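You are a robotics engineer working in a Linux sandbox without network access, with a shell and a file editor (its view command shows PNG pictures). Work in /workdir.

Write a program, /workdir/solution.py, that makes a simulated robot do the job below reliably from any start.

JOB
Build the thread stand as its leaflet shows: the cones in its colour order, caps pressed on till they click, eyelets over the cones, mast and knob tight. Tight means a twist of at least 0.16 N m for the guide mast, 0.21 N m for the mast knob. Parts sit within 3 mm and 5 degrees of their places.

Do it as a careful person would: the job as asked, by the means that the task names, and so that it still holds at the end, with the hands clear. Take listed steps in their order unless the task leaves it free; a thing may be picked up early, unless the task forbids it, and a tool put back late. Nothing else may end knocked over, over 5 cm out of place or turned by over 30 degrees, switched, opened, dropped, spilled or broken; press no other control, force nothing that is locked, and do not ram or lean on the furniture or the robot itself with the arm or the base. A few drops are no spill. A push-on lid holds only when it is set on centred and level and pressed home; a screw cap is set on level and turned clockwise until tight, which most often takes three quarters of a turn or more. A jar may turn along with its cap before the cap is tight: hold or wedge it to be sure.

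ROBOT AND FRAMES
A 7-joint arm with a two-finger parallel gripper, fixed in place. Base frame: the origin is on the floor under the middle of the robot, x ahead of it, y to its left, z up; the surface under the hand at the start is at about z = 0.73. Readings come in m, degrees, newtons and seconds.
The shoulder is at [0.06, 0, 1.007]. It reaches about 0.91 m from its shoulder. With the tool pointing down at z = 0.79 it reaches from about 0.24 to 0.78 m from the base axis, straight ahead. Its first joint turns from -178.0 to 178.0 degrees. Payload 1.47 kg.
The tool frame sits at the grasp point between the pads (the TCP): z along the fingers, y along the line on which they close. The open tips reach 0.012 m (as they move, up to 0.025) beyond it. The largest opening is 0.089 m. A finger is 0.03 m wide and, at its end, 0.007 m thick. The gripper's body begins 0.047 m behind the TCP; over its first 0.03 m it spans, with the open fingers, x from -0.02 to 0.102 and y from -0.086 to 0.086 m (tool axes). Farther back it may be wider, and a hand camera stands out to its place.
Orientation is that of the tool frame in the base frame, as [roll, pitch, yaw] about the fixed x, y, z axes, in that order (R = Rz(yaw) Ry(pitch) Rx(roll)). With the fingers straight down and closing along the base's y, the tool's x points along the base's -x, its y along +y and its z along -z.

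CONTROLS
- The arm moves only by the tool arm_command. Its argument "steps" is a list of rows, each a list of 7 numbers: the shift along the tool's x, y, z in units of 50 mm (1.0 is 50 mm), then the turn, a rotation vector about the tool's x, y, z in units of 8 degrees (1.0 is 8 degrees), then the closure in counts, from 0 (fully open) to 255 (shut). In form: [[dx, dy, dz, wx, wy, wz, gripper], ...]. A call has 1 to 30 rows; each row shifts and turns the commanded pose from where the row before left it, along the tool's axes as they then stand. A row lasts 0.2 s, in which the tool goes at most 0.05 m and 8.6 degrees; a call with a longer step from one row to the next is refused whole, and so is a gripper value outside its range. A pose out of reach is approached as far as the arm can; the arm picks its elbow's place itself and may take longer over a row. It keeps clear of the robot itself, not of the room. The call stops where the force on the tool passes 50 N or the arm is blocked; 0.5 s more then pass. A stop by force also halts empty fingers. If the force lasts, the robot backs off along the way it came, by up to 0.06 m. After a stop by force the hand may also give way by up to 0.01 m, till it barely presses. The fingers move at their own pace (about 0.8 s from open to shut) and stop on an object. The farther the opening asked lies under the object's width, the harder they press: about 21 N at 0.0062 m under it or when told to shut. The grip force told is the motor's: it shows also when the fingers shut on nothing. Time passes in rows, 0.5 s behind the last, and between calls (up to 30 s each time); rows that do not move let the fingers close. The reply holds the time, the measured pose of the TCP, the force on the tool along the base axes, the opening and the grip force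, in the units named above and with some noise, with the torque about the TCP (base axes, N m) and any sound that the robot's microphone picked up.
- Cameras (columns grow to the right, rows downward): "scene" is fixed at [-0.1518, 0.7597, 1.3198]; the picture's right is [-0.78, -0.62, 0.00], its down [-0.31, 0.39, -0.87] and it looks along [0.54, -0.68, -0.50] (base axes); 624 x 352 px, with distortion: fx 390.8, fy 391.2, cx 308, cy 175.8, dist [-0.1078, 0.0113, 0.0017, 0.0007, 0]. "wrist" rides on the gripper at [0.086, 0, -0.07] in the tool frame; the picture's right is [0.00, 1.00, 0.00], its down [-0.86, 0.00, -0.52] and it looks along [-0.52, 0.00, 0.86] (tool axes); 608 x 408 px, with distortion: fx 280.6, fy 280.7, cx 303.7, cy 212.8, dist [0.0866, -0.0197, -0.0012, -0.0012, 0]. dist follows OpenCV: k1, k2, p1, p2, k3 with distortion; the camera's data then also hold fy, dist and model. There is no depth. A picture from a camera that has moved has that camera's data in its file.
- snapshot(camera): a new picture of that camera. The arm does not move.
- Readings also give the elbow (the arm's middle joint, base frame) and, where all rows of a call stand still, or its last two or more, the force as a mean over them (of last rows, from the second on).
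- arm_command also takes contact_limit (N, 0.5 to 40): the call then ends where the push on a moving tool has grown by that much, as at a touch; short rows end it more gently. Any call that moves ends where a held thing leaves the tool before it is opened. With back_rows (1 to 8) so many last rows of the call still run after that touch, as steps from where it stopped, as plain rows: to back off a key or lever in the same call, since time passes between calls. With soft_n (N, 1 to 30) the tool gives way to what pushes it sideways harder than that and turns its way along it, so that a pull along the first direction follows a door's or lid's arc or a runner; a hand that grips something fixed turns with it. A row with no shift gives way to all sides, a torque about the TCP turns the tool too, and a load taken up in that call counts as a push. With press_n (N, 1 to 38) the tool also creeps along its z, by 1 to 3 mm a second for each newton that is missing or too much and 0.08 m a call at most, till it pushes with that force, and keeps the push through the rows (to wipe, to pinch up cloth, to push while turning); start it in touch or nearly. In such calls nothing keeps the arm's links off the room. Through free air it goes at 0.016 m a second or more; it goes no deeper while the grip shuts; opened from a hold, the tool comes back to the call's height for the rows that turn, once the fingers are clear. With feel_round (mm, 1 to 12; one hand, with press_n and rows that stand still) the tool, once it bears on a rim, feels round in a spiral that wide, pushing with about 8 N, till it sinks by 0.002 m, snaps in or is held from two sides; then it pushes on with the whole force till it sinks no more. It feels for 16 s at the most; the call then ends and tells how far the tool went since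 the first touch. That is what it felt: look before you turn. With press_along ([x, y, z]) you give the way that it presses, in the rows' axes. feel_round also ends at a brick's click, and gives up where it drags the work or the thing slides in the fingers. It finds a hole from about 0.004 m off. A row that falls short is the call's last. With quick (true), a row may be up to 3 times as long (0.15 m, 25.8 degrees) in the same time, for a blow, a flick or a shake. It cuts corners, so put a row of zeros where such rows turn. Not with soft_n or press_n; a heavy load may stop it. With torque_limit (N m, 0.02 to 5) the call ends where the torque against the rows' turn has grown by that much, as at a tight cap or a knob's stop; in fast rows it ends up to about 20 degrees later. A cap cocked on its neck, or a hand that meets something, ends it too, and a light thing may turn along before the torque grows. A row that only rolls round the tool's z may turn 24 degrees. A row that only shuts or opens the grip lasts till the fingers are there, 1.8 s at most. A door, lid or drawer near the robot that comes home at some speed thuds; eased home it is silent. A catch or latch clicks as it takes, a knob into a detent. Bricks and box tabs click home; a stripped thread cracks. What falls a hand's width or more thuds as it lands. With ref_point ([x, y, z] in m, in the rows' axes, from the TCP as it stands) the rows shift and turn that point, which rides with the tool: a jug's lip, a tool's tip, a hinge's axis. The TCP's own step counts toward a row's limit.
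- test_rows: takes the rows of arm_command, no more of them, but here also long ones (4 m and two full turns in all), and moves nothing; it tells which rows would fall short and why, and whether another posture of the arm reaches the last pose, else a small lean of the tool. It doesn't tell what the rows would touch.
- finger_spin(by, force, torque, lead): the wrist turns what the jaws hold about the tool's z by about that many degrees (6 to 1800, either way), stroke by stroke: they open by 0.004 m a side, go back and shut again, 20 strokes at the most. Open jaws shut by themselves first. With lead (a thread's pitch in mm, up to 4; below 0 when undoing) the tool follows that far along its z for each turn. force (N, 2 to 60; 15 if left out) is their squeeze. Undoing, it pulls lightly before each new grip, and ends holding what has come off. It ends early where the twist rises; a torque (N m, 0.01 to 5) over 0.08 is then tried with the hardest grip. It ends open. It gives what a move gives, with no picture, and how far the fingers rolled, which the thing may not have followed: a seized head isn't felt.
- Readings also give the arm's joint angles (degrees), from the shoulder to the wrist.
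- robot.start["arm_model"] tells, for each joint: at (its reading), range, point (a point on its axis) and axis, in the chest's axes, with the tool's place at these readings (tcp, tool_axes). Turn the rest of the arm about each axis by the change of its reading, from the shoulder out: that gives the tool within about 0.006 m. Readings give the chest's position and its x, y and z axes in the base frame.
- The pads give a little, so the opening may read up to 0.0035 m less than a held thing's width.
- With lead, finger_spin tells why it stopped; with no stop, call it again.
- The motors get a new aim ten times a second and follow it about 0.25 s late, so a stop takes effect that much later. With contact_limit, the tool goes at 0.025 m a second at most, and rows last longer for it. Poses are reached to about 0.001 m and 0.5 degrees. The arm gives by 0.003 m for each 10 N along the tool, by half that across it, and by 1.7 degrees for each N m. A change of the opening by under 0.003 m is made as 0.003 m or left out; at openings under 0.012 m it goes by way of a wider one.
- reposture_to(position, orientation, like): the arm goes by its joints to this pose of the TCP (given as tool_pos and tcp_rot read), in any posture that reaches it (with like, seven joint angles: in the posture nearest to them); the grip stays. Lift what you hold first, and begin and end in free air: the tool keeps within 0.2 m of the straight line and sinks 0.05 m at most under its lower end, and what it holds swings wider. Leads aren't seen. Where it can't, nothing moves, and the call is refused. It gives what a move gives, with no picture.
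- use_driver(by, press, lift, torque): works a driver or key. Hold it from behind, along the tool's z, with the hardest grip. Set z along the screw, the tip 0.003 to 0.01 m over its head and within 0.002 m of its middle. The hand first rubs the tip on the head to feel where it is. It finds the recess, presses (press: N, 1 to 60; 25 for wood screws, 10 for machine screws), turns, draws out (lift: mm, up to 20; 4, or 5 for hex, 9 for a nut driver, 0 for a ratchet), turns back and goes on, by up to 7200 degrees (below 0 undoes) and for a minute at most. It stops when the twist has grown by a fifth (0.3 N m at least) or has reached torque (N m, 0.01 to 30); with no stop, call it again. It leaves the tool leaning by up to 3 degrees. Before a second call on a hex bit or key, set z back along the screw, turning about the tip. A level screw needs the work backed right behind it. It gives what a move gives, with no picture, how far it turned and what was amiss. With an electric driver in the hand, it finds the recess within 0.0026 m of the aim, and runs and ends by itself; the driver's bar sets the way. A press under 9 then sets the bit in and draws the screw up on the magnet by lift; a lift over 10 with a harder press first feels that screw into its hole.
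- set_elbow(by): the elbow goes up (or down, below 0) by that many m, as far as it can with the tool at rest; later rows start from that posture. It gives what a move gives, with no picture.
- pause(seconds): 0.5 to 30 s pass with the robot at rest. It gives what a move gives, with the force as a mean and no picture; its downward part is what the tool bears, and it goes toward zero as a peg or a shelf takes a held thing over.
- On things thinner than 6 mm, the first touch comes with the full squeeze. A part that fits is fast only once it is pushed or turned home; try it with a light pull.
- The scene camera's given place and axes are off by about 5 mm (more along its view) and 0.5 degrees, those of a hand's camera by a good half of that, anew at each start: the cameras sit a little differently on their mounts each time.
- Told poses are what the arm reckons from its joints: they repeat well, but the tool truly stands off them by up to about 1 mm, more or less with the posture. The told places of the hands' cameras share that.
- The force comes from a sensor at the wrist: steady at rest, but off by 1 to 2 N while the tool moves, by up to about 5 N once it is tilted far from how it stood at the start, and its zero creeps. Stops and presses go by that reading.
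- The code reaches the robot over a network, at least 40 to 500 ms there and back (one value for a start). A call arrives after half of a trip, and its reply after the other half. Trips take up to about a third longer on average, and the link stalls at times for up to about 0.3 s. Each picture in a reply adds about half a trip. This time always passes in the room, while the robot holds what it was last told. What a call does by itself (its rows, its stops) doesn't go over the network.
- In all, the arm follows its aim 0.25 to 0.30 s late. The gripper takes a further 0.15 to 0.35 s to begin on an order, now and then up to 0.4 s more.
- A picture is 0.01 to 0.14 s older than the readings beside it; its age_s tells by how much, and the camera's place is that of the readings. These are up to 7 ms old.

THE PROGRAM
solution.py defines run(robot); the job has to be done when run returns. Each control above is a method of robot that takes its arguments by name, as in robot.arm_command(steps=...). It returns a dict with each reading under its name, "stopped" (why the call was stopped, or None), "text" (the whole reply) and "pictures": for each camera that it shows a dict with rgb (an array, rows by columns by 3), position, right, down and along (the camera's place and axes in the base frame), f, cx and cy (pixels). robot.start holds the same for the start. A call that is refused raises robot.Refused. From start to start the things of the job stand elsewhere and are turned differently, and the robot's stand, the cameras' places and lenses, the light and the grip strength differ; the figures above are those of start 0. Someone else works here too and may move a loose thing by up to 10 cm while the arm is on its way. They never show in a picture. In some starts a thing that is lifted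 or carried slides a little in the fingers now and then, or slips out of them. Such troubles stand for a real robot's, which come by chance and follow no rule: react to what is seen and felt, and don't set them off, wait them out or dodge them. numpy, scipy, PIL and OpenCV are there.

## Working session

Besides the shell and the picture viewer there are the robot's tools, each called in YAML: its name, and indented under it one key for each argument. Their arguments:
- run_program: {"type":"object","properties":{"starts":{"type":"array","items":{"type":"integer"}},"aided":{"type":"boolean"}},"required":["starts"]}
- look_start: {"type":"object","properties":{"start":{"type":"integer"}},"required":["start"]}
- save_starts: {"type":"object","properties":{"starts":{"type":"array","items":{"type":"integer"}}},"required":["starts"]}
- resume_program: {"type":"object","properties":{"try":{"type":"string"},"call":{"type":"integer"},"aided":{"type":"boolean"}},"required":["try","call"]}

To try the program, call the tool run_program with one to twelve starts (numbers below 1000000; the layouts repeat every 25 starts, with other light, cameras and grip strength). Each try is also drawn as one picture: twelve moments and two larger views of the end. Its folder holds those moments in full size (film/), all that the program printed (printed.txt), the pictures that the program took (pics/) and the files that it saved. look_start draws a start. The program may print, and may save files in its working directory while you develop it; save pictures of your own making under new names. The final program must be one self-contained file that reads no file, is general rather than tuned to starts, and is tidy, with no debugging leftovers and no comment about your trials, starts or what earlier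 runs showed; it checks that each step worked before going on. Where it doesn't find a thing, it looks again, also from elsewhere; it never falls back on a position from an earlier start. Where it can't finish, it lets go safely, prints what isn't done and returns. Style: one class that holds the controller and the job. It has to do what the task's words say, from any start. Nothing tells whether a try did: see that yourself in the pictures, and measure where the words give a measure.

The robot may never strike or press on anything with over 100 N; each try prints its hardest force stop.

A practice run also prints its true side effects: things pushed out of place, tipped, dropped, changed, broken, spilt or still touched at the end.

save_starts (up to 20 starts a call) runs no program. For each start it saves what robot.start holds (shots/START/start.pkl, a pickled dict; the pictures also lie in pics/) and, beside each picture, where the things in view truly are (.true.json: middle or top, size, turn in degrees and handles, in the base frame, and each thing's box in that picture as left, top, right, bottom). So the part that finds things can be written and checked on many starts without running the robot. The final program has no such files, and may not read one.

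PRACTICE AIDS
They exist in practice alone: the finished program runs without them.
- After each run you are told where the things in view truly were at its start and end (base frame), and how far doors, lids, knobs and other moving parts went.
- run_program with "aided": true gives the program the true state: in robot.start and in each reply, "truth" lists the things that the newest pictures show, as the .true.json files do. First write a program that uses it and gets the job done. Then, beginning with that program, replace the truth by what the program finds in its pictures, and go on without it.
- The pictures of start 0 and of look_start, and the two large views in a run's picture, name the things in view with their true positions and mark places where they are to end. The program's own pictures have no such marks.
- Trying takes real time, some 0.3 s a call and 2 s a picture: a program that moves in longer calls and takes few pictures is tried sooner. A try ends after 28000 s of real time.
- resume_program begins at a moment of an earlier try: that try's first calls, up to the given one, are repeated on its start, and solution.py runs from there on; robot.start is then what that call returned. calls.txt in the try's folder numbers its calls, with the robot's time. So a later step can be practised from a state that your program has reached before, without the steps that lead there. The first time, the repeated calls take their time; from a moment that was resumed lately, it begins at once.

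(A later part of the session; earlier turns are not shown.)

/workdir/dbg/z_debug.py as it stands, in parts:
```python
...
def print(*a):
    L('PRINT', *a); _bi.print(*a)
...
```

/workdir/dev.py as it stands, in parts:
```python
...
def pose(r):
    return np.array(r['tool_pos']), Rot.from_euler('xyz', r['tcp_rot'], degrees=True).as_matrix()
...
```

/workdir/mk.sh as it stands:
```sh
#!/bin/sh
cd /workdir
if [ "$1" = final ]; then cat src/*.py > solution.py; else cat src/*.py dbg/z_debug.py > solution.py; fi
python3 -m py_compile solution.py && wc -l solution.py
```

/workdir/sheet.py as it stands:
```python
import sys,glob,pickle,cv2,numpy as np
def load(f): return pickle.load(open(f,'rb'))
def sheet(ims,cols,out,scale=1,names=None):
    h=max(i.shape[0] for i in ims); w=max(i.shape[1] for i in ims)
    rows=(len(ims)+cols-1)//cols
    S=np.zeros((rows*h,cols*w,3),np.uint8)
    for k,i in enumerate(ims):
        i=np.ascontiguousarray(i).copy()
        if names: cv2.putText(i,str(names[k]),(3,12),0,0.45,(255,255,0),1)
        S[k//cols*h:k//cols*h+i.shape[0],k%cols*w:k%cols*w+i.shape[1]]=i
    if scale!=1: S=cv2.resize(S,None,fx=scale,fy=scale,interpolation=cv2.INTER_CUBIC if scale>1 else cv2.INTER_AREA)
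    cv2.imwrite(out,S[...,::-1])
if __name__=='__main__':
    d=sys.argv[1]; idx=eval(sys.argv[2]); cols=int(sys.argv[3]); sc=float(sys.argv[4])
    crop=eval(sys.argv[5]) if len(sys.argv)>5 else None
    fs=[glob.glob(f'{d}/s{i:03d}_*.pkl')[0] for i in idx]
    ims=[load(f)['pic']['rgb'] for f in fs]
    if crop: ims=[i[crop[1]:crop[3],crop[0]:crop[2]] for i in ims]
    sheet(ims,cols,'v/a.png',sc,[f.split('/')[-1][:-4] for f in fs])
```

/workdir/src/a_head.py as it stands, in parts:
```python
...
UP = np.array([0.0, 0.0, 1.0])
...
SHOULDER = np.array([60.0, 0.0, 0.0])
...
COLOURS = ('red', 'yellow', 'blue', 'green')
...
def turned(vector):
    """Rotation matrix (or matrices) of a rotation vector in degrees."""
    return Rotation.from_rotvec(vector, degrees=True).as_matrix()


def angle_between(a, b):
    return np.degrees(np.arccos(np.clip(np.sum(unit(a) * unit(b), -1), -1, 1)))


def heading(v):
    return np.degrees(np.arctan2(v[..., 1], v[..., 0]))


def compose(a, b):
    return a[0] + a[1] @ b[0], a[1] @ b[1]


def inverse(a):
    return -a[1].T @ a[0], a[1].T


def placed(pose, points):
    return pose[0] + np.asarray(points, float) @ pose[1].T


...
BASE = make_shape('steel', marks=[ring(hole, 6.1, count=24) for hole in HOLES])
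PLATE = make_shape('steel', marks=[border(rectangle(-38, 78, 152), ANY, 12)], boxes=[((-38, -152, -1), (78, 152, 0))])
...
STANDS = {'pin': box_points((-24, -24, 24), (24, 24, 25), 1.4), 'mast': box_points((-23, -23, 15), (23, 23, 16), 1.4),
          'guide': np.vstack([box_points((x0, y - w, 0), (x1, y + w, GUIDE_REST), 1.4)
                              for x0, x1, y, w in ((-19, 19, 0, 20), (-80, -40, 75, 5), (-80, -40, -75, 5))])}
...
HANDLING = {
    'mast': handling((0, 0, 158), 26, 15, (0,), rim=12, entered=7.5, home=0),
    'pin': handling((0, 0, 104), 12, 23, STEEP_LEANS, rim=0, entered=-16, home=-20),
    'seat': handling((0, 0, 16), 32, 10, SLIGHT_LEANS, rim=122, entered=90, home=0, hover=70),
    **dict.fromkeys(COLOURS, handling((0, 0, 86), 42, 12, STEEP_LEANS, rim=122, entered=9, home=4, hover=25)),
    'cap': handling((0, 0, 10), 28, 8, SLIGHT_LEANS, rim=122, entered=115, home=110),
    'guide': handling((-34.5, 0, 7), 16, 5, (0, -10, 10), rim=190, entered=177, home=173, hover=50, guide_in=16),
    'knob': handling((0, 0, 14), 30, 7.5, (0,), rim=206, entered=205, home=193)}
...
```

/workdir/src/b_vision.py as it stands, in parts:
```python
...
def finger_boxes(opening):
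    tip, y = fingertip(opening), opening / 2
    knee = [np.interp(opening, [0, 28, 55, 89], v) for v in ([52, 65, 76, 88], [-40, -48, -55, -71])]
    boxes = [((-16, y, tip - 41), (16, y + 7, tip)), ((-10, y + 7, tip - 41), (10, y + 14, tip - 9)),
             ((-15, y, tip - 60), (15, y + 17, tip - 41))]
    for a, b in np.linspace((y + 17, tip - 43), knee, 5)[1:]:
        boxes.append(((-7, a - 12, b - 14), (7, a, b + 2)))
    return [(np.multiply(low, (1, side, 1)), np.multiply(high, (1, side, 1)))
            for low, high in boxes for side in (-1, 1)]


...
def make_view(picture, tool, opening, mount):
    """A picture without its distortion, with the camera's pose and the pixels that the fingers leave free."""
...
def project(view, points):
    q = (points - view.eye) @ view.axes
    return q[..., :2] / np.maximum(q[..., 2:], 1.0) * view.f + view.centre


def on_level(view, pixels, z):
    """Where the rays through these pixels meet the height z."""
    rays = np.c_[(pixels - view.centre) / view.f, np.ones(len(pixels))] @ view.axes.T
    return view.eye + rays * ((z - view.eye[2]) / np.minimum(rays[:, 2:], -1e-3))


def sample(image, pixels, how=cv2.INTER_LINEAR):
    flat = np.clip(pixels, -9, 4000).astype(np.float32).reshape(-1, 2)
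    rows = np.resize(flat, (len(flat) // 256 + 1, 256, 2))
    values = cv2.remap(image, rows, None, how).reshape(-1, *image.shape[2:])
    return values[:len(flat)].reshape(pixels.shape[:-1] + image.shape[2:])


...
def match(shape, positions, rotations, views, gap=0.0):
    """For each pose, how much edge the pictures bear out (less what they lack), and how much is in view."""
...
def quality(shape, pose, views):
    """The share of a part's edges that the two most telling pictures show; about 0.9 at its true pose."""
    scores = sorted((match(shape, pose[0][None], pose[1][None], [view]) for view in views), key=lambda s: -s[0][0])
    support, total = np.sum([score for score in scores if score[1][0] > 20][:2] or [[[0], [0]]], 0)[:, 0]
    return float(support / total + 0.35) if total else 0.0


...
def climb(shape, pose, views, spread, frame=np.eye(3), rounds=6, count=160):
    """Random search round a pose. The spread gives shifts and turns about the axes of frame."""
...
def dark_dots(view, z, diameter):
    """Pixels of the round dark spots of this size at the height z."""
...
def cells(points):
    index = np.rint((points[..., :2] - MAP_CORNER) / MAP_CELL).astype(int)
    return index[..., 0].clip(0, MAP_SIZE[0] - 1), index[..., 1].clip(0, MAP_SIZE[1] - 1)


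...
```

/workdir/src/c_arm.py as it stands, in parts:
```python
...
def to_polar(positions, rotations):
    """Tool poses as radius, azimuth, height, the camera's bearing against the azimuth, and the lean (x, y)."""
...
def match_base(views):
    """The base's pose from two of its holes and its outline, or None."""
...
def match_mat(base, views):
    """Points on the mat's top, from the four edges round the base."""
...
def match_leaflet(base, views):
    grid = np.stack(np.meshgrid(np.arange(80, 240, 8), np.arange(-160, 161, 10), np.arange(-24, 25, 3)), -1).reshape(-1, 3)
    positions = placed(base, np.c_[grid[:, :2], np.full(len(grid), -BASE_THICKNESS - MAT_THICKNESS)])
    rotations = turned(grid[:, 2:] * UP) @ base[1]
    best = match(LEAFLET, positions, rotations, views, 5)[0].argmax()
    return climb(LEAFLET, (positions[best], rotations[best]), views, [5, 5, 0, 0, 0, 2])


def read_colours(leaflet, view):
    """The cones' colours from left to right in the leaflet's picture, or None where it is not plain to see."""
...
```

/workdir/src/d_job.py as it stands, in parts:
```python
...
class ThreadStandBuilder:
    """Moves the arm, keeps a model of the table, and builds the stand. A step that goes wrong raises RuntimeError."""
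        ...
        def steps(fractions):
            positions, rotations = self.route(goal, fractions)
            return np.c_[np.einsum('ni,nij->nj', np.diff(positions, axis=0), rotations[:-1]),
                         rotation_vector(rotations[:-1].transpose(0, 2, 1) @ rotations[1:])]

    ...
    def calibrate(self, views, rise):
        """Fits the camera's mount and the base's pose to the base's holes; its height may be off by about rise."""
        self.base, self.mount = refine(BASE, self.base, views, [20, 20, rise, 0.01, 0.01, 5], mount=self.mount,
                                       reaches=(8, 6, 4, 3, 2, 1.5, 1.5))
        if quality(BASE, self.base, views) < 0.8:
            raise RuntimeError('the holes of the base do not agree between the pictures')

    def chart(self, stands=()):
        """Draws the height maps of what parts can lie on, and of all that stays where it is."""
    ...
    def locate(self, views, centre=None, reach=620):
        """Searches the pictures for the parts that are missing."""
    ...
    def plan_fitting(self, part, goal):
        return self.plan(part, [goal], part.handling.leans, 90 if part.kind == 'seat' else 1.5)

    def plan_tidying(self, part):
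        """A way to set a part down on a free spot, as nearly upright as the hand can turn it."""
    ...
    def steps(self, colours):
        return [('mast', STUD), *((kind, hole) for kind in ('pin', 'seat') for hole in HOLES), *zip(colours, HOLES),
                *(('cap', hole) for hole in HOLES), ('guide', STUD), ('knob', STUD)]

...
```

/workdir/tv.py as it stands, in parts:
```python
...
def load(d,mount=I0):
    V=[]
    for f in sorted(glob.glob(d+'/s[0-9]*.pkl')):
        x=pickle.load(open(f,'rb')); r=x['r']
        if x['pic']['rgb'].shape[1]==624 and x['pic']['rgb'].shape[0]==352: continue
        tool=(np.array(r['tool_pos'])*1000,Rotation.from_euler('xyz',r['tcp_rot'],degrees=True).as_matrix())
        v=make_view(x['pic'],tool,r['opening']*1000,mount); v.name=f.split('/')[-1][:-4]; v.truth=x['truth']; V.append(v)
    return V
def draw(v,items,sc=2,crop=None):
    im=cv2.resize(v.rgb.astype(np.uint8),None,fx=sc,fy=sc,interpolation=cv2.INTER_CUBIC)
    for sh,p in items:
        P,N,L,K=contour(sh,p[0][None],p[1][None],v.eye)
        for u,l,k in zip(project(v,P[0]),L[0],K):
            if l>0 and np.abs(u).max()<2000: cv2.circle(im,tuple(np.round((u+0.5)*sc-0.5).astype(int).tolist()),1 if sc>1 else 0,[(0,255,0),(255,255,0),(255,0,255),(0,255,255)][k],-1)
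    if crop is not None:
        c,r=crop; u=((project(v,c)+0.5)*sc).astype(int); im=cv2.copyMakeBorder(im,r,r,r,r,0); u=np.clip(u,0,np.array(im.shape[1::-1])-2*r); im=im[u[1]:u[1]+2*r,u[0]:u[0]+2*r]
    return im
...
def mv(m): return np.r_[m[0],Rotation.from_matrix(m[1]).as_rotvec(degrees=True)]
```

```bash
cd /workdir && sed -i 's/\[(0,255,0),(255,255,0),(255,0,255),(0,255,255)\]/[(0,255,0),(255,255,0),(255,0,255),(0,255,255),(255,255,255)]/' tv.py && cat > t11.py <<'E'
from tv import *
np.set_printoptions(precision=0)
M=pickle.load(open('mounts.pk','rb'))
for s in eval(sys.argv[1]):
    st=pickle.load(open(f'shots/{s}/start.pkl','rb'))
    b=ThreadStandBuilder(Record(start=st)); V=load(f'runs/009_start{s}',M[s][0])[:11]; W=V[:6]
    b.base=(np.r_[M[s][1][0][:2],764.],turned(UP*heading(M[s][1][1][:,0]))); b.mount=M[s][0]
    b.calibrate(V,0.1)
    b.mat,b.leaflet=match_mat(b.base,W),match_leaflet(b.base,W); b.chart(); t=time.time(); b.locate(W)
    b.chart([(part.kind, part.pose if part.kind == 'guide' else (part.pose[0], b.base[1])) for part in b.parts if part.pose and part.kind in STANDS])
    print('start',s,'%.0fs'%(time.time()-t),[read_colours(b.leaflet,v) for v in V if read_colours(b.leaflet,v)])
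    for kind,place in b.steps(COLOURS):
        goal=compose(b.base,(place+UP*HANDLING[kind].home,np.eye(3)))
        p=[p for p in b.parts if p.kind==kind and not p.fitted][0]
        if not p.pose: print(kind,'MISSING'); p.pose=goal; p.fitted=True; continue
        T=[x for x in V[0].truth if kind in x['name'].split() and np.linalg.norm(np.array(x['centre'])*1000-placed(p.pose,p.shape.middle))<12]
        if not T or T[0]['tilt']<3:
            if p.pose[1][2,2]>0.8 and kind!='guide': m=placed(p.pose,p.shape.middle); p.pose=(np.r_[m[:2],b.floor[cells(m)]],np.eye(3))
        t=time.time(); r=b.plan_fitting(p,goal); how='direct'
        if not r: r=b.plan_tidying(p); how='TIDY'
        print('  ',kind,'q%.2f tilt %.0f'%(quality(p.shape,p.pose,W),angle_between(UP,p.pose[1][:,2])),how,'none' if not r else 'cost %.1f pick %s place %s lift %.1f lean %.0f open %d' % (r.cost, to_polar(*r.pick), to_polar(*r.place), r.lift, np.degrees(np.arctan2(r.grasp[1][0, 2], -r.grasp[1][2, 2])), r.opening),'%.1fs'%(time.time()-t))
        p.pose=goal; p.fitted=True
E
python3 t11.py "[20,18]"
```

```text
start 20 42s [['red', 'yellow', 'blue', 'green'], ['red', 'yellow', 'blue', 'green'], ['red', 'yellow', 'blue', 'green'], ['red', 'yellow', 'blue', 'green'], ['red', 'yellow', 'blue', 'green'], ['red', 'yellow', 'blue', 'green']]
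   mast q0.86 tilt 0 direct cost 1.0 pick [689.  70. 906. 320.   0.   0.] place [622.  54. 931. 311.   0.   0.] lift 0.0 lean 0 open 43 0.1s
   pin q0.92 tilt 0 direct cost 0.3 pick [633.  35. 844. 315.   0.   0.] place [593.  65. 849. 320.   0.   0.] lift 0.0 lean 0 open 29 0.2s
   pin q0.84 tilt 0 direct cost 2.1 pick [642.  31. 844. 319.   0.   0.] place [571.  58. 849. 277.   0.  -0.] lift 0.0 lean 0 open 29 0.2s
   pin q0.83 tilt 0 direct cost 2.5 pick [655.  27. 844. 313.   0.   0.] place [558.  51. 849. 244.   0.  -0.] lift 0.0 lean 0 open 29 0.2s
   pin q0.83 tilt 0 direct cost 0.3 pick [671.  23. 844. 317.   0.   0.] place [556.  43. 849. 312.   0.  -0.] lift 0.0 lean 0 open 29 0.2s
   seat q1.00 tilt 0 direct cost 10.6 pick [574.  30. 768. 220.   0.   0.] place [593.  65. 793. 220.   0.  -0.] lift 52.8 lean 0 open 49 0.3s
   seat q1.00 tilt 0 direct cost 11.8 pick [465.   5. 768. 315.   0.   0.] place [571.  58. 793. 277.   0.  -0.] lift 52.8 lean 0 open 49 0.2s
   seat q0.98 tilt 0 direct cost 11.5 pick [687.  17. 768. 313.   0.   0.] place [558.  51. 793. 244.   0.  -0.] lift 52.8 lean 0 open 49 0.2s
   seat q0.91 tilt 6 direct cost 15.2 pick [712.  27. 764. 196.   3.  -3.] place [553.  43. 795. 202.   9.  -4.] lift 51.2 lean 10 open 49 0.2s
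   red q0.98 tilt 0 direct cost 0.2 pick [636.  80. 836. 320.   0.   0.] place [593.  65. 865. 320.   0.   0.] lift 0.0 lean 0 open 59 0.3s
   yellow q0.86 tilt 0 direct cost 5.8 pick [771.  82. 835. 328.  15. -13.] place [568.  58. 864. 316.   5. -19.] lift 0.0 lean -20 open 59 0.2s
   blue q0.84 tilt 0 direct cost 4.2 pick [717.  76. 835. 234.   8.   6.] place [557.  50. 864. 245.   9.   4.] lift 0.0 lean 10 open 59 0.2s
   green q0.82 tilt 0 direct cost 0.4 pick [696.  86. 836. 314.   0.   0.] place [556.  43. 865. 312.   0.  -0.] lift 0.0 lean 0 open 59 0.2s
   cap q1.00 tilt 0 direct cost 1.3 pick [573.  75. 765. 315.   0.   0.] place [593.  65. 900. 320.   0.   0.] lift 0.0 lean 0 open 45 0.2s
   cap q1.00 tilt 0 direct cost 1.2 pick [639.  90. 765. 320.   0.   0.] place [571.  58. 900. 307.   0.   0.] lift 0.0 lean 0 open 45 0.1s
   cap q1.00 tilt 0 direct cost 1.6 pick [556.  92. 765. 318.   0.   0.] place [558.  51. 900. 234.   0.  -0.] lift 0.0 lean 0 open 45 0.2s
   cap q0.99 tilt 0 direct cost 1.4 pick [578.  82. 765. 318.   0.   0.] place [556.  43. 900. 292.   0.  -0.] lift 0.0 lean 0 open 45 0.2s
   guide q0.97 tilt 0 TIDY none 0.2s
   knob q0.63 tilt 0 direct cost 1.5 pick [598.   9. 760. 301.   0.   0.] place [622.  54. 987. 311.   0.   0.] lift 0.0 lean 0 open 47 0.1s
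start 18 38s [['red', 'yellow', 'blue', 'green'], ['red', 'yellow', 'blue', 'green'], ['red', 'yellow', 'blue', 'green'], ['red', 'yellow', 'blue', 'green']]
   mast q0.84 tilt 0 direct cost 0.7 pick [653.  62. 905. 318.   0.   0.] place [615.  44. 930. 321.   0.   0.] lift 0.0 lean 0 open 43 0.1s
   pin q0.88 tilt 0 direct cost 0.6 pick [657.  27. 843. 313.   0.   0.] place [565.  56. 848. 309.   0.   0.] lift 0.0 lean 0 open 29 0.3s
   pin q0.84 tilt 0 direct cost 2.3 pick [691.  19. 843. 321.   0.   0.] place [556.  48. 848. 287.   0.  -0.] lift 0.0 lean 0 open 29 0.2s
   pin q0.86 tilt 0 direct cost 2.6 pick [673.  23. 843. 317.   0.   0.] place [557.  40. 848. 255.   0.  -0.] lift 0.0 lean 0 open 29 0.2s
   pin q0.84 tilt 0 direct cost 2.6 pick [713.  16. 843. 314.   0.   0.] place [568.  33. 848. 312.   0.  -0.] lift 0.0 lean 0 open 29 0.2s
   seat q1.00 tilt 0 direct cost 11.1 pick [640.  16. 768. 214.   0.   0.] place [565.  56. 793. 209.  -0.  -0.] lift 52.8 lean 0 open 49 0.3s
   seat q0.94 tilt 0 direct cost 11.1 pick [566.  -3. 768. 313.   0.   0.] place [556.  48. 793. 287.   0.  -0.] lift 52.8 lean 0 open 49 0.2s
   seat q1.00 tilt 6 direct cost 20.9 pick [753.   8. 766. 319.  -6. -12.] place [557.  40. 796.  95.  14.  14.] lift 46.2 lean -20 open 49 0.2s
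   seat q1.00 tilt 0 direct cost 23.4 pick [784.  18. 762.  32.  15. -13.] place [565.  32. 796.  53.  20.  -2.] lift 49.1 lean -20 open 49 0.2s
   red q1.00 tilt 0 direct cost 0.6 pick [571.  67. 835. 313.   0.   0.] place [565.  56. 864. 309.   0.   0.] lift 0.0 lean 0 open 59 0.2s
   yellow q0.78 tilt 0 direct cost 2.9 pick [716.  76. 835. 324.   6.  -8.] place [555.  48. 864. 327.   3. -10.] lift 0.0 lean -10 open 59 0.2s
   blue q0.81 tilt 0 direct cost 2.2 pick [672.  68. 835. 312.   0.   0.] place [557.  40. 864. 255.   0.  -0.] lift 0.0 lean 0 open 59 0.2s
   green q0.83 tilt 0 direct cost 0.5 pick [474.  87. 835. 313.   0.   0.] place [568.  33. 864. 312.   0.  -0.] lift 0.0 lean 0 open 59 0.2s
   cap q1.00 tilt 0 direct cost 1.3 pick [555.  84. 764. 316.   0.   0.] place [565.  56. 899. 319.   0.   0.] lift 0.0 lean 0 open 45 0.2s
   cap q1.00 tilt 0 direct cost 1.5 pick [529.  75. 764. 315.   0.   0.] place [556.  48. 899. 317.   0.   0.] lift 0.0 lean 0 open 45 0.2s
   cap q1.00 tilt 0 direct cost 3.8 pick [430.  77. 764. 313.   0.   0.] place [557.  40. 899. 265.   0.  -0.] lift 0.0 lean 0 open 45 0.2s
   cap q0.93 tilt 169 TIDY cost 53.6 pick [675.  88. 757. 248.  -5. -12.] place [482.  75. 759. 125.  24. -67.] lift 6.4 lean 156 open 45 5.2s
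   guide q0.97 tilt 1 TIDY none 0.2s
   knob q0.98 tilt 0 direct cost 0.7 pick [636.  10. 769. 320.   0.   0.] place [615.  44. 987. 321.   0.   0.] lift 0.0 lean 0 open 47 0.1s
```

```bash
cd /workdir && sed -i 's/boxes = \[((-16, y, tip - 41), (16, y + 7, tip))/boxes = [((-15, y, tip - 41), (15, y + 7, tip))/' src/b_vision.py && sed -i 's/handling((-34.5, 0, 7)/handling((-30.5, 0, 7)/' src/a_head.py && python3 t11.py "[8]" | tail -7 && ./mk.sh && echo '{"resume":{},"steps":5}' > dbg/cfg.json
```

```text
   green q0.90 tilt 0 direct cost 0.6 pick [638.  44. 836. 316.   0.   0.] place [488.  -2. 865. 312.  -0.   0.] lift 0.0 lean 0 open 59 0.2s
   cap q1.00 tilt 0 direct cost 1.5 pick [557.  51. 765. 319.   0.   0.] place [532.  24. 900. 316.  -0.   0.] lift 0.0 lean 0 open 45 0.2s
   cap q0.97 tilt 0 direct cost 1.6 pick [605.  48. 765. 312.   0.   0.] place [506.  16. 900. 314.  -0.   0.] lift 0.0 lean 0 open 45 0.2s
   cap q0.99 tilt 0 direct cost 3.2 pick [471.  43. 765. 317.   0.   0.] place [491.   7. 900. 253.   0.   0.] lift 0.0 lean 0 open 45 0.2s
   cap q0.97 tilt 97 TIDY cost 33.0 pick [701.  50. 763. 221.  -1.  -0.] place [467.  41. 766. 229.  56.  -0.] lift 0.0 lean 96 open 45 3.9s
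   guide q0.98 tilt 0 direct cost 5.9 pick [360.  16. 777. 164.  -0.   0.] place [526.  11. 963. 169.  -0.   0.] lift 0.0 lean 0 open 33 0.1s
   knob q0.98 tilt 0 direct cost 1.3 pick [467. -43. 769. 313.   0.   0.] place [556.  10. 987. 320.  -0.   0.] lift 0.0 lean 0 open 47 0.1s
1535 solution.py
```

run_program:
  starts: [0,8,20]
  aided: true

```text
start 0: the program crashed; ended at 79 s after 27 calls; force stops 0; side effects: none; picture: runs/010_start0/film.png
truly, at the start (base frame, m): spool pin middle [0.565, -0.151, 0.81], turned -90.0 degrees; cone seat middle [0.47, -0.175, 0.751], turned -90.0 degrees; red thread cone middle [0.478, 0.33, 0.791], turned 125.0 degrees; spool pin middle [0.565, -0.197, 0.81], turned -90.0 degrees; cone seat middle [0.416, -0.272, 0.751], turned 50.0 degrees; yellow thread cone middle [0.383, 0.305, 0.791], turned -105.0 degrees; spool pin middle [0.565, -0.243, 0.81], turned -90.0 degrees; cone seat middle [0.304, -0.206, 0.751], turned -39.0 degrees; blue thread cone middle [0.56, 0.325, 0.791], turned -90.0 degrees; spool pin middle [0.565, -0.289, 0.81], turned -90.0 degrees; cone seat middle [0.643, -0.353, 0.742], turned 85.0 degrees; green thread cone middle [0.298, 0.288, 0.791], turned 5.0 degrees; thread guide middle [0.358, 0.05, 0.761], turned -90.0 degrees; spool cap middle [0.342, 0.481, 0.744], turned 133.0 degrees; spool cap middle [0.403, 0.414, 0.748], turned 8.0 degrees; spool cap middle [0.305, 0.412, 0.748], turned -52.0 degrees
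truly, at the end (base frame, m): spool pin middle [0.565, -0.151, 0.81], turned -90.0 degrees; cone seat middle [0.47, -0.175, 0.751], turned -90.0 degrees; red thread cone middle [0.478, 0.33, 0.791], turned 125.0 degrees; spool pin middle [0.565, -0.197, 0.81], turned -90.0 degrees; cone seat middle [0.416, -0.272, 0.751], turned 50.0 degrees; yellow thread cone middle [0.383, 0.305, 0.791], turned -105.0 degrees; spool pin middle [0.565, -0.243, 0.81], turned -90.0 degrees; cone seat middle [0.304, -0.206, 0.751], turned -39.0 degrees; blue thread cone middle [0.56, 0.325, 0.791], turned -90.0 degrees; spool pin middle [0.565, -0.289, 0.81], turned -90.0 degrees; cone seat middle [0.643, -0.353, 0.742], turned 85.0 degrees; green thread cone middle [0.298, 0.288, 0.791], turned 5.0 degrees; thread guide middle [0.358, 0.05, 0.761], turned -90.0 degrees; spool cap middle [0.342, 0.481, 0.744], turned 133.0 degrees; spool cap middle [0.403, 0.414, 0.748], turned 8.0 degrees; spool cap middle [0.305, 0.412, 0.748], turned -52.0 degrees
Traceback (most recent call last):
  File "solution.py", line 1533, in run
    try: b.build()
         ~~~~~~~^^
  File "solution.py", line 1432, in build
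    self.step(kind, place)
    ~~~~~~~~~^^^^^^^^^^^^^
  File "solution.py", line 1478, in g
    if before: before(self, *a, **k)
               ~~~~~~^^^^^^^^^^^^^^^
  File "solution.py", line 1498, in _state
    _pk.dump(d, open('state%04d.pk' % _S.calls, 'wb'))
    ~~~~~~~~^^^^^^^^^^^^^^^^^^^^^^^^^^^^^^^^^^^^^^^^^^
AttributeError: Can't get local object 'run.<locals>.<lambda>'

start 8: the program crashed; ended at 71 s after 26 calls; force stops 0; side effects: none; picture: runs/010_start8/film.png
truly, at the start (base frame, m): spool pin middle [0.615, -0.101, 0.81], turned -90.0 degrees; cone seat middle [0.686, -0.218, 0.747], turned 121.0 degrees; red thread cone middle [0.342, 0.441, 0.791], turned 171.0 degrees; spool pin middle [0.615, -0.147, 0.81], turned -90.0 degrees; cone seat middle [0.656, -0.33, 0.749], turned 121.0 degrees; yellow thread cone middle [0.61, 0.47, 0.791], turned -90.0 degrees; spool pin middle [0.615, -0.193, 0.81], turned -90.0 degrees; cone seat middle [0.512, -0.18, 0.751], turned -14.0 degrees; blue thread cone middle [0.61, 0.375, 0.791], turned -90.0 degrees; spool pin middle [0.615, -0.239, 0.81], turned -90.0 degrees; cone seat middle [0.367, -0.164, 0.751], turned -139.0 degrees; green thread cone middle [0.523, 0.439, 0.791], turned -176.0 degrees; thread guide middle [0.407, 0.1, 0.761], turned -90.0 degrees; spool cap middle [0.509, 0.538, 0.744], turned -3.0 degrees; spool cap middle [0.406, 0.321, 0.748], turned -21.0 degrees; spool cap middle [0.462, 0.453, 0.748], turned -95.0 degrees
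truly, at the end (base frame, m): spool pin middle [0.615, -0.101, 0.81], turned -90.0 degrees; cone seat middle [0.686, -0.218, 0.747], turned 121.0 degrees; red thread cone middle [0.342, 0.441, 0.791], turned 171.0 degrees; spool pin middle [0.615, -0.147, 0.81], turned -90.0 degrees; cone seat middle [0.656, -0.33, 0.749], turned 121.0 degrees; yellow thread cone middle [0.61, 0.47, 0.791], turned -90.0 degrees; spool pin middle [0.615, -0.193, 0.81], turned -90.0 degrees; cone seat middle [0.512, -0.18, 0.751], turned -14.0 degrees; blue thread cone middle [0.61, 0.375, 0.791], turned -90.0 degrees; spool pin middle [0.615, -0.239, 0.81], turned -90.0 degrees; cone seat middle [0.367, -0.164, 0.751], turned -139.0 degrees; green thread cone middle [0.523, 0.439, 0.791], turned -176.0 degrees; thread guide middle [0.407, 0.1, 0.761], turned -90.0 degrees; spool cap middle [0.509, 0.538, 0.744], turned -3.0 degrees; spool cap middle [0.406, 0.321, 0.748], turned -21.0 degrees; spool cap middle [0.462, 0.453, 0.748], turned -95.0 degrees
Traceback (most recent call last):
  File "solution.py", line 1533, in run
    try: b.build()
         ~~~~~~~^^
  File "solution.py", line 1432, in build
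    self.step(kind, place)
    ~~~~~~~~~^^^^^^^^^^^^^
  File "solution.py", line 1478, in g
    if before: before(self, *a, **k)
               ~~~~~~^^^^^^^^^^^^^^^
  File "solution.py", line 1498, in _state
    _pk.dump(d, open('state%04d.pk' % _S.calls, 'wb'))
    ~~~~~~~~^^^^^^^^^^^^^^^^^^^^^^^^^^^^^^^^^^^^^^^^^^
AttributeError: Can't get local object 'run.<locals>.<lambda>'

start 20: the program crashed; ended at 28 s after 16 calls; force stops 1, the hardest at 54 N; side effects: none; picture: runs/010_start20/film.png
truly, at the start (base frame, m): spool pin middle [0.577, 0.363, 0.81], turned -45.0 degrees; cone seat middle [0.556, 0.288, 0.751], turned 77.0 degrees; red thread cone middle [0.173, 0.626, 0.791], turned -45.0 degrees; spool pin middle [0.61, 0.331, 0.81], turned -45.0 degrees; cone seat middle [0.692, 0.327, 0.749], turned 57.0 degrees; yellow thread cone middle [0.17, 0.764, 0.791], turned -45.0 degrees; spool pin middle [0.642, 0.298, 0.81], turned -45.0 degrees; cone seat middle [0.715, 0.206, 0.751], turned -178.0 degrees; blue thread cone middle [0.237, 0.697, 0.791], turned -45.0 degrees; spool pin middle [0.675, 0.266, 0.81], turned -45.0 degrees; cone seat middle [0.523, 0.044, 0.751], turned 22.0 degrees; green thread cone middle [0.106, 0.693, 0.791], turned -45.0 degrees; thread guide middle [0.288, 0.359, 0.761], turned -45.0 degrees; spool cap middle [0.207, 0.552, 0.748], turned 164.0 degrees; spool cap middle [0.145, 0.571, 0.748], turned -159.0 degrees; spool cap middle [0.044, 0.554, 0.748], turned 127.0 degrees
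truly, at the end (base frame, m): spool pin middle [0.577, 0.363, 0.81], turned -45.0 degrees; cone seat middle [0.556, 0.288, 0.751], turned 77.0 degrees; red thread cone middle [0.173, 0.626, 0.791], turned -45.0 degrees; spool pin middle [0.61, 0.331, 0.81], turned -45.0 degrees; cone seat middle [0.692, 0.327, 0.749], turned 57.0 degrees; yellow thread cone middle [0.17, 0.764, 0.791], turned -45.0 degrees; spool pin middle [0.642, 0.298, 0.81], turned -45.0 degrees; cone seat middle [0.715, 0.206, 0.751], turned -178.0 degrees; blue thread cone middle [0.237, 0.697, 0.791], turned -45.0 degrees; spool pin middle [0.675, 0.266, 0.81], turned -45.0 degrees; cone seat middle [0.523, 0.044, 0.751], turned 22.0 degrees; green thread cone middle [0.106, 0.693, 0.791], turned -45.0 degrees; thread guide middle [0.288, 0.359, 0.761], turned -45.0 degrees; spool cap middle [0.207, 0.552, 0.748], turned 164.0 degrees; spool cap middle [0.145, 0.571, 0.748], turned -159.0 degrees; spool cap middle [0.044, 0.554, 0.748], turned 127.0 degrees
Traceback (most recent call last):
  File "solution.py", line 1431, in build
    for kind, place in self.steps(self.explore()):
                                  ~~~~~~~~~~~~^^
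  File "solution.py", line 1010, in explore
    self.find_base()
    ~~~~~~~~~~~~~~^^
  File "solution.py", line 974, in find_base
    view = self.look_at(SHOULDER + radius * level_axes([azimuth])[0] + TABLE_Z * UP, 450, azimuth - 90)
  File "solution.py", line 958, in look_at
    self.travel((positions[best] + UP * lifts[best], rotations[best]))
    ~~~~~~~~~~~^^^^^^^^^^^^^^^^^^^^^^^^^^^^^^^^^^^^^^^^^^^^^^^^^^^^^^^
  File "solution.py", line 889, in travel
    raise RuntimeError('the arm fell short of a pose')
RuntimeError: the arm fell short of a pose

During handling of the above exception, another exception occurred:

Traceback (most recent call last):
  File "solution.py", line 1533, in run
    try: b.build()
         ~~~~~~~^^
  File "solution.py", line 1435, in build
    self.let_go()
    ~~~~~~~~~~~^^
  File "solution.py", line 1402, in let_go
    self.shift(UP * 40)
    ~~~~~~~~~~^^^^^^^^^
  File "solution.py", line 848, in shift
    return self.send([np.r_[vector @ self.tool[1] / count, 0, 0, 0]] * count, **limits)
           ~~~~~~~~~^^^^^^^^^^^^^^^^^^^^^^^^^^^^^^^^^^^^^^^^^^^^^^^^^^^^^^^^^^^^^^^^^^^
  File "solution.py", line 836, in send
    raise RuntimeError(f'the arm was stopped: {self.stopped}')
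RuntimeError: the arm was stopped: stopped in row 5: the force on the tool passed its limit at 54 N (the readings are from after the stop); the commanded pose is now the measured one
```

```bash
cd /workdir && cut -c1-200 runs/010_start20/log.txt | head -30; cut -c1-160 runs/010_start0/log.txt | head -48; sed -n 1,12p runs/010_start20/calls.txt
```

```text
   3 c2  . reposture_to [ 443.7  235.3 1099.8] F [ 0.2 -0.5 -0.1] Tz -0.02 o88.9
   7 c5  snap 0 [ 559.9   66.5 1083.4] wrist 263 J [ 10   5  -2  92   0  83 -83]
  10 c7  snap 1 [ 401.3  372.9 1083.7] wrist 262 J [ 30   6  19  91  -2  84 -80]
  15 c9  snap 2 [ 488.4 -270.2 1080.2] wrist 263 J [-14   6 -19  91   2  83 -84]
  21 c12  snap 3 [ 601.9  267.  1084.6] wrist 264 J [ 23  30   5  57  -2  93 -82]
  28 c16  . 5r [ 646.3 -128.5 1094.9] F [-4.5  4.5 -0.2] Tz 0.26 o88.4 stops so far: 1, the hardest at 54 N stopped in row 5: the force on the tool passed its limit at 54 N (the readings are from afte
  28 c16  Traceback (most recent call last):
  File "solution.py", line 1431, in build
    for kind, place in self.steps(self.explore()):
                                  ~~~~~~~~~~~~^^
  File "solution.py", line 1010, in explore
    self.find_base()
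    ~~~~~~~~~~~~~~^^
  File "solution.py", line 974, in find_base
    view = self.look_at(SHOULDER + radius * level_axes([azimuth])[0] + TABLE_Z * UP, 450, azimuth - 90)
  File "solution.py", line 958, in look_at
    self.travel((positions[best] + UP * lifts[best], rotations[best]))
    ~~~~~~~~~~~^^^^^^^^^^^^^^^^^^^^^^^^^^^^^^^^^^^^^^^^^^^^^^^^^^^^^^^
  File "solution.py", line 889, in travel
    raise RuntimeError('the arm fell short of a pose')
RuntimeError: the arm fell short of a pose

During handling of the above exception, another exception occurred:

Traceback (most recent call last):
  File "solution.py", line 1533, in run
    try: b.build()
         ~~~~~~~^^
  File "solution.py", line 1435, in build
    self.let_go()
  File "solution.py", line 1533, in run
    try: b.build()
         ~~~~~~~^^
  File "solution.py", line 1432, in build
    self.step(kind, place)
    ~~~~~~~~~^^^^^^^^^^^^^
  File "solution.py", line 1478, in g
    if before: before(self, *a, **k)
               ~~~~~~^^^^^^^^^^^^^^^
  File "solution.py", line 1498, in _state
    _pk.dump(d, open('state%04d.pk' % _S.calls, 'wb'))
    ~~~~~~~~^^^^^^^^^^^^^^^^^^^^^^^^^^^^^^^^^^^^^^^^^^
1 1.4 s arm_command
2 3.1 s reposture_to
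3 5.6 s arm_command
4 6.6 s arm_command
5 6.8 s snapshot
6 9.8 s arm_command
7 9.9 s snapshot
8 14.8 s arm_command
9 14.9 s snapshot
10 16.1 s arm_command
11 20.7 s arm_command
12 20.9 s snapshot
```

View /workdir/runs/010_start20/film.png

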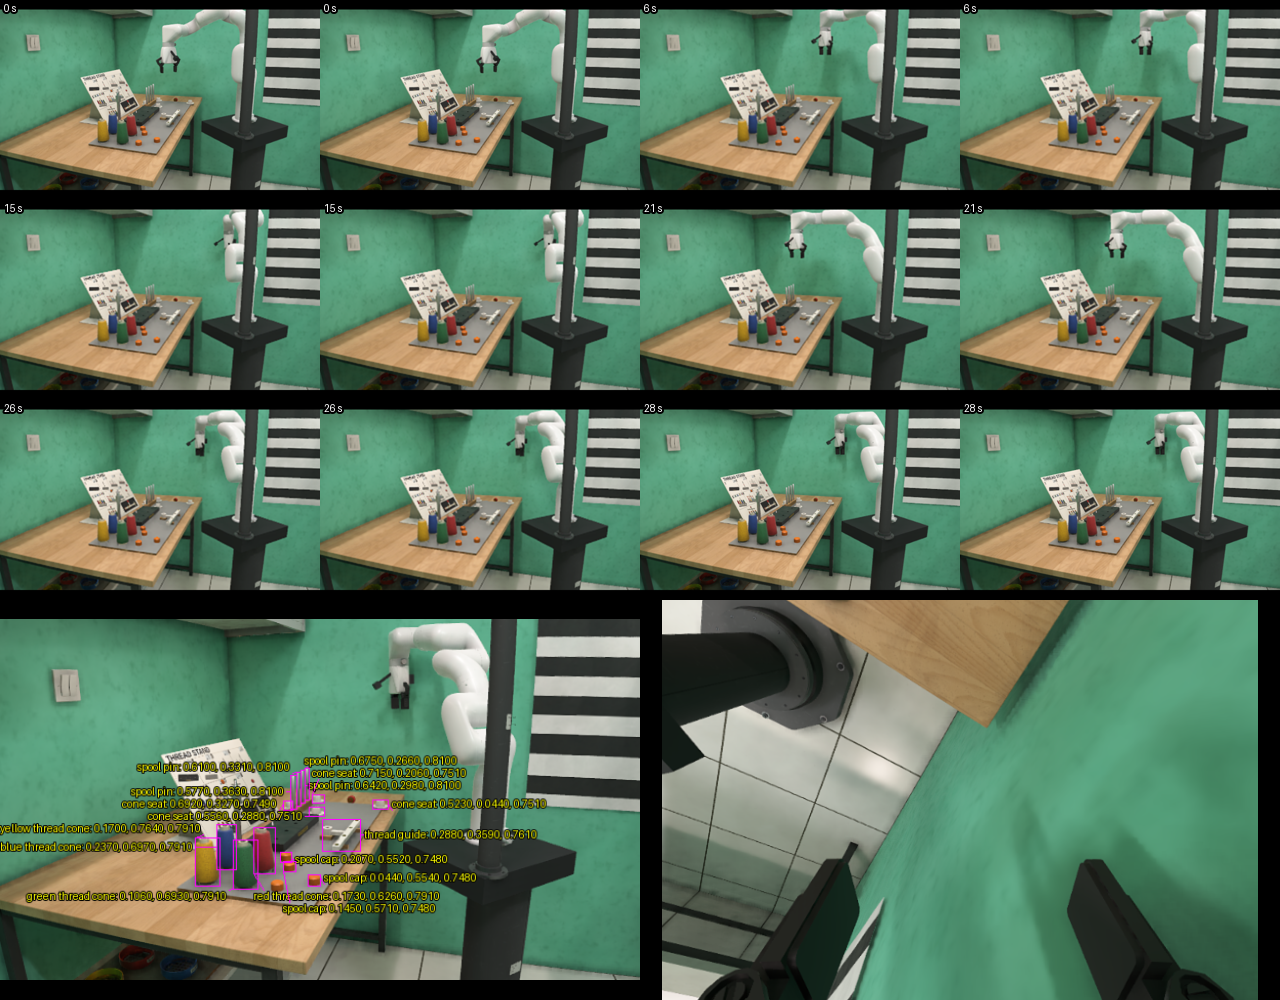

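```bash
cd /workdir && cat >> tv.py <<'E'
def loadrun(d,idx=None):
    S=pickle.load(open(f'/workdir/runs/{d}/snaps.pk','rb')); V=[]
    for n,x in enumerate(S):
        if idx is not None and n not in idx: continue
        pic=dict(x['pic'],rgb=cv2.imread(f'/workdir/runs/{d}/p{n:03d}.png')[...,::-1].copy())
        v=make_view(pic,x['tool'],x['opening'],x['mount']); v.n=n; v.truth=x['truth']; v.parts=x['parts']; v.base=x['base']; v.opening=x['opening']; V.append(v)
    return V
E
cat > t12.py <<'E'
from tv import *
V=loadrun('010_start20'); ims=[]
for v in V:
    im=v.rgb.astype(np.uint8).copy()
    for p in dark_dots(v,764,12.2): cv2.circle(im,np.rint(p).astype(int).tolist(),8,(255,0,255),1)
    ims.append(im); print(match_base([v]))
sheet(ims,2,'v/a.png')
E
python3 t12.py
```

```text
None
None
None
None
```

View /workdir/v/a.png

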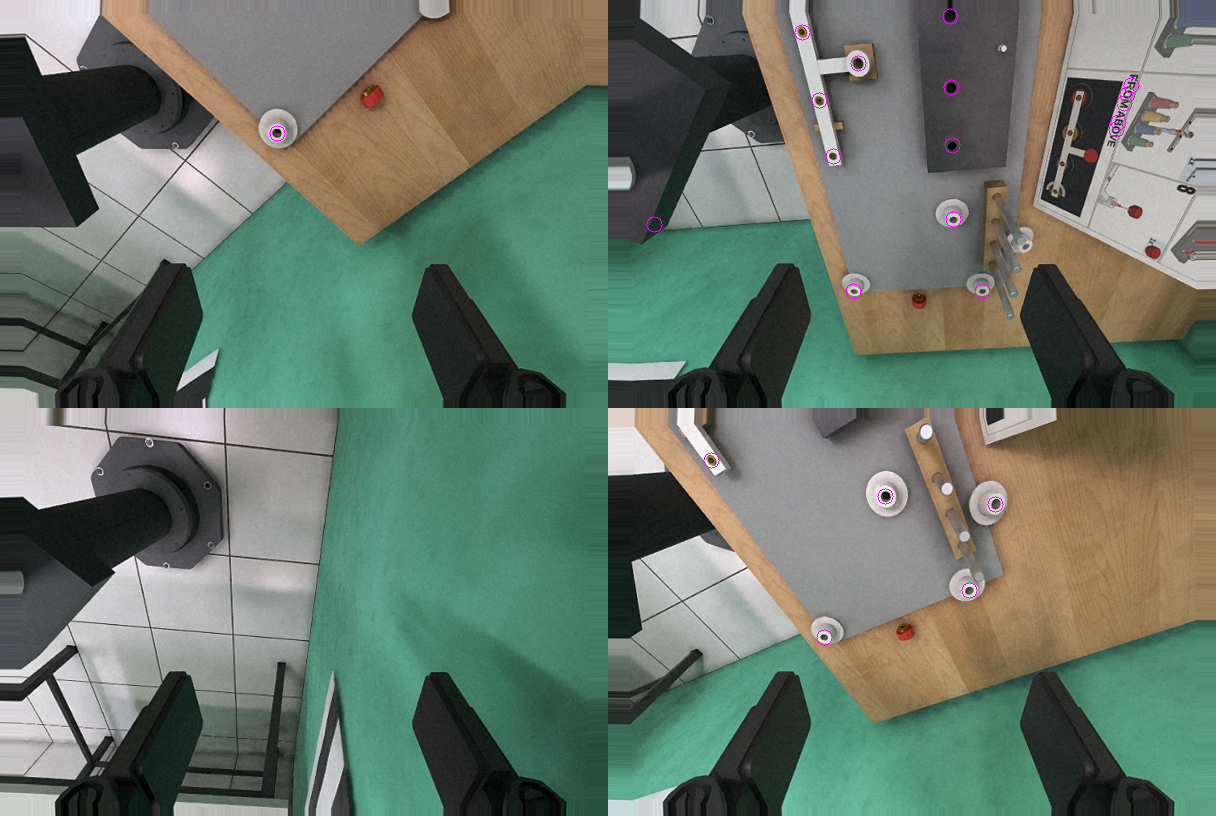

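```bash
cd /workdir && cat > t13.py <<'E'
from tv import *
M=pickle.load(open('mounts.pk','rb'))
V=loadrun('010_start20'); b=M[20][1]
print('table end',placed(inverse(b),on_level(V[1],np.array([[249,353.],[500,343]]),730)))
print('wall foot',placed(inverse(b),on_level(V[2],np.array([[335,20.],[305,280]]),0)))
v=V[1]; z=764
dots=on_level(v,dark_dots(v,z,12.2),z); print(placed(inverse(b),dots))
P=placed(b,[[0,0,0],[0,76,0],[0,-76,0]]); R=np.tile(b[1],(3,1,1))
for dz in(-6,0,6): print(match(BASE,P+dz*UP,R,[v],2.5),match(PLATE,P+dz*UP,R,[v],5))
p=climb(BASE,b,[v],[1.5,1.5,4,0,0,1]); print(mv(compose(inverse(b),p)),quality(BASE,p,[v]),match(PLATE,p[0][None],p[1][None],[v],4))
ims=[]
for s in (5,8,11,12,17,18,20,22):
    W=load(f'runs/009_start{s}',M[s][0])[:6]; b=M[s][1]
    x,y=np.meshgrid(np.arange(-400,400,3.),np.arange(-900,900,3.)); pts=placed(b,np.stack([x,y,0*x-35],-1).reshape(-1,3)).reshape(*x.shape,3)
    acc=np.zeros((*x.shape,3)); n=np.zeros(x.shape)+1e-6
    for w in W:
        u=project(w,pts); f=sample(w.free,u,cv2.INTER_NEAREST); acc+=sample(w.rgb,u)*f[...,None]; n+=f
    im=(acc/n[...,None]).astype(np.uint8).copy()
    for yy in (-700,-600,600,700): cv2.line(im,(0,(yy+900)//3),(20,(yy+900)//3),(255,0,0),1)
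    r=placed(inverse(b),SHOULDER); cv2.putText(im,'%d: %d %d'%(s,r[0],r[1]),(5,590),0,0.5,(255,255,0),1)
    ims.append(im)
sheet(ims,8,'v/a.png',0.9)
E
python3 t13.py
```

```text
table end [[-244.86 -642.57  -34.06]
 [ 375.98 -655.21  -34.55]]
wall foot [[ -280.21  -671.58  -763.99]
 [-1485.23  -686.66  -762.96]]
[[   2.19   37.66   -1.35]
 [-170.19   38.59   -1.2 ]
 [-111.28    0.54   -1.19]
 [   2.17  -37.79   -1.23]
 [ 229.39  -55.77   -1.39]
 [ 227.89  -66.55   -1.37]
 [-169.97  -37.45   -1.08]
 [ 227.75  -77.93   -1.35]
 [ 226.31 -101.43   -1.31]
 [ 226.36 -111.73   -1.29]
 [   1.53 -113.82   -1.1 ]
 [-170.41 -113.15   -0.96]
 [   1.07 -238.24   -0.91]
 [-497.45 -201.91   -0.55]
 [-195.94 -388.06   -0.51]
 [  54.97 -409.97   -0.68]]
(array([126.12,  78.54,  98.48]), array([201.6 , 127.04, 273.82])) (array([315.54, 137.13, 241.59]), array([485.45, 340.77, 620.91]))
(array([130.99,  82.56, 106.28]), array([201.52, 127.02, 273.62])) (array([315.35, 133.01, 248.32]), array([485.16, 340.68, 620.21]))
(array([128.73,  80.48, 123.71]), array([198.26, 123.82, 270.25])) (array([315.16, 131.4 , 290.97]), array([484.86, 340.58, 619.49]))
[ 2.86 -0.94 -7.81  0.    0.    0.61] 0.9977068468426841 (array([308.4]), array([485.24]))
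```

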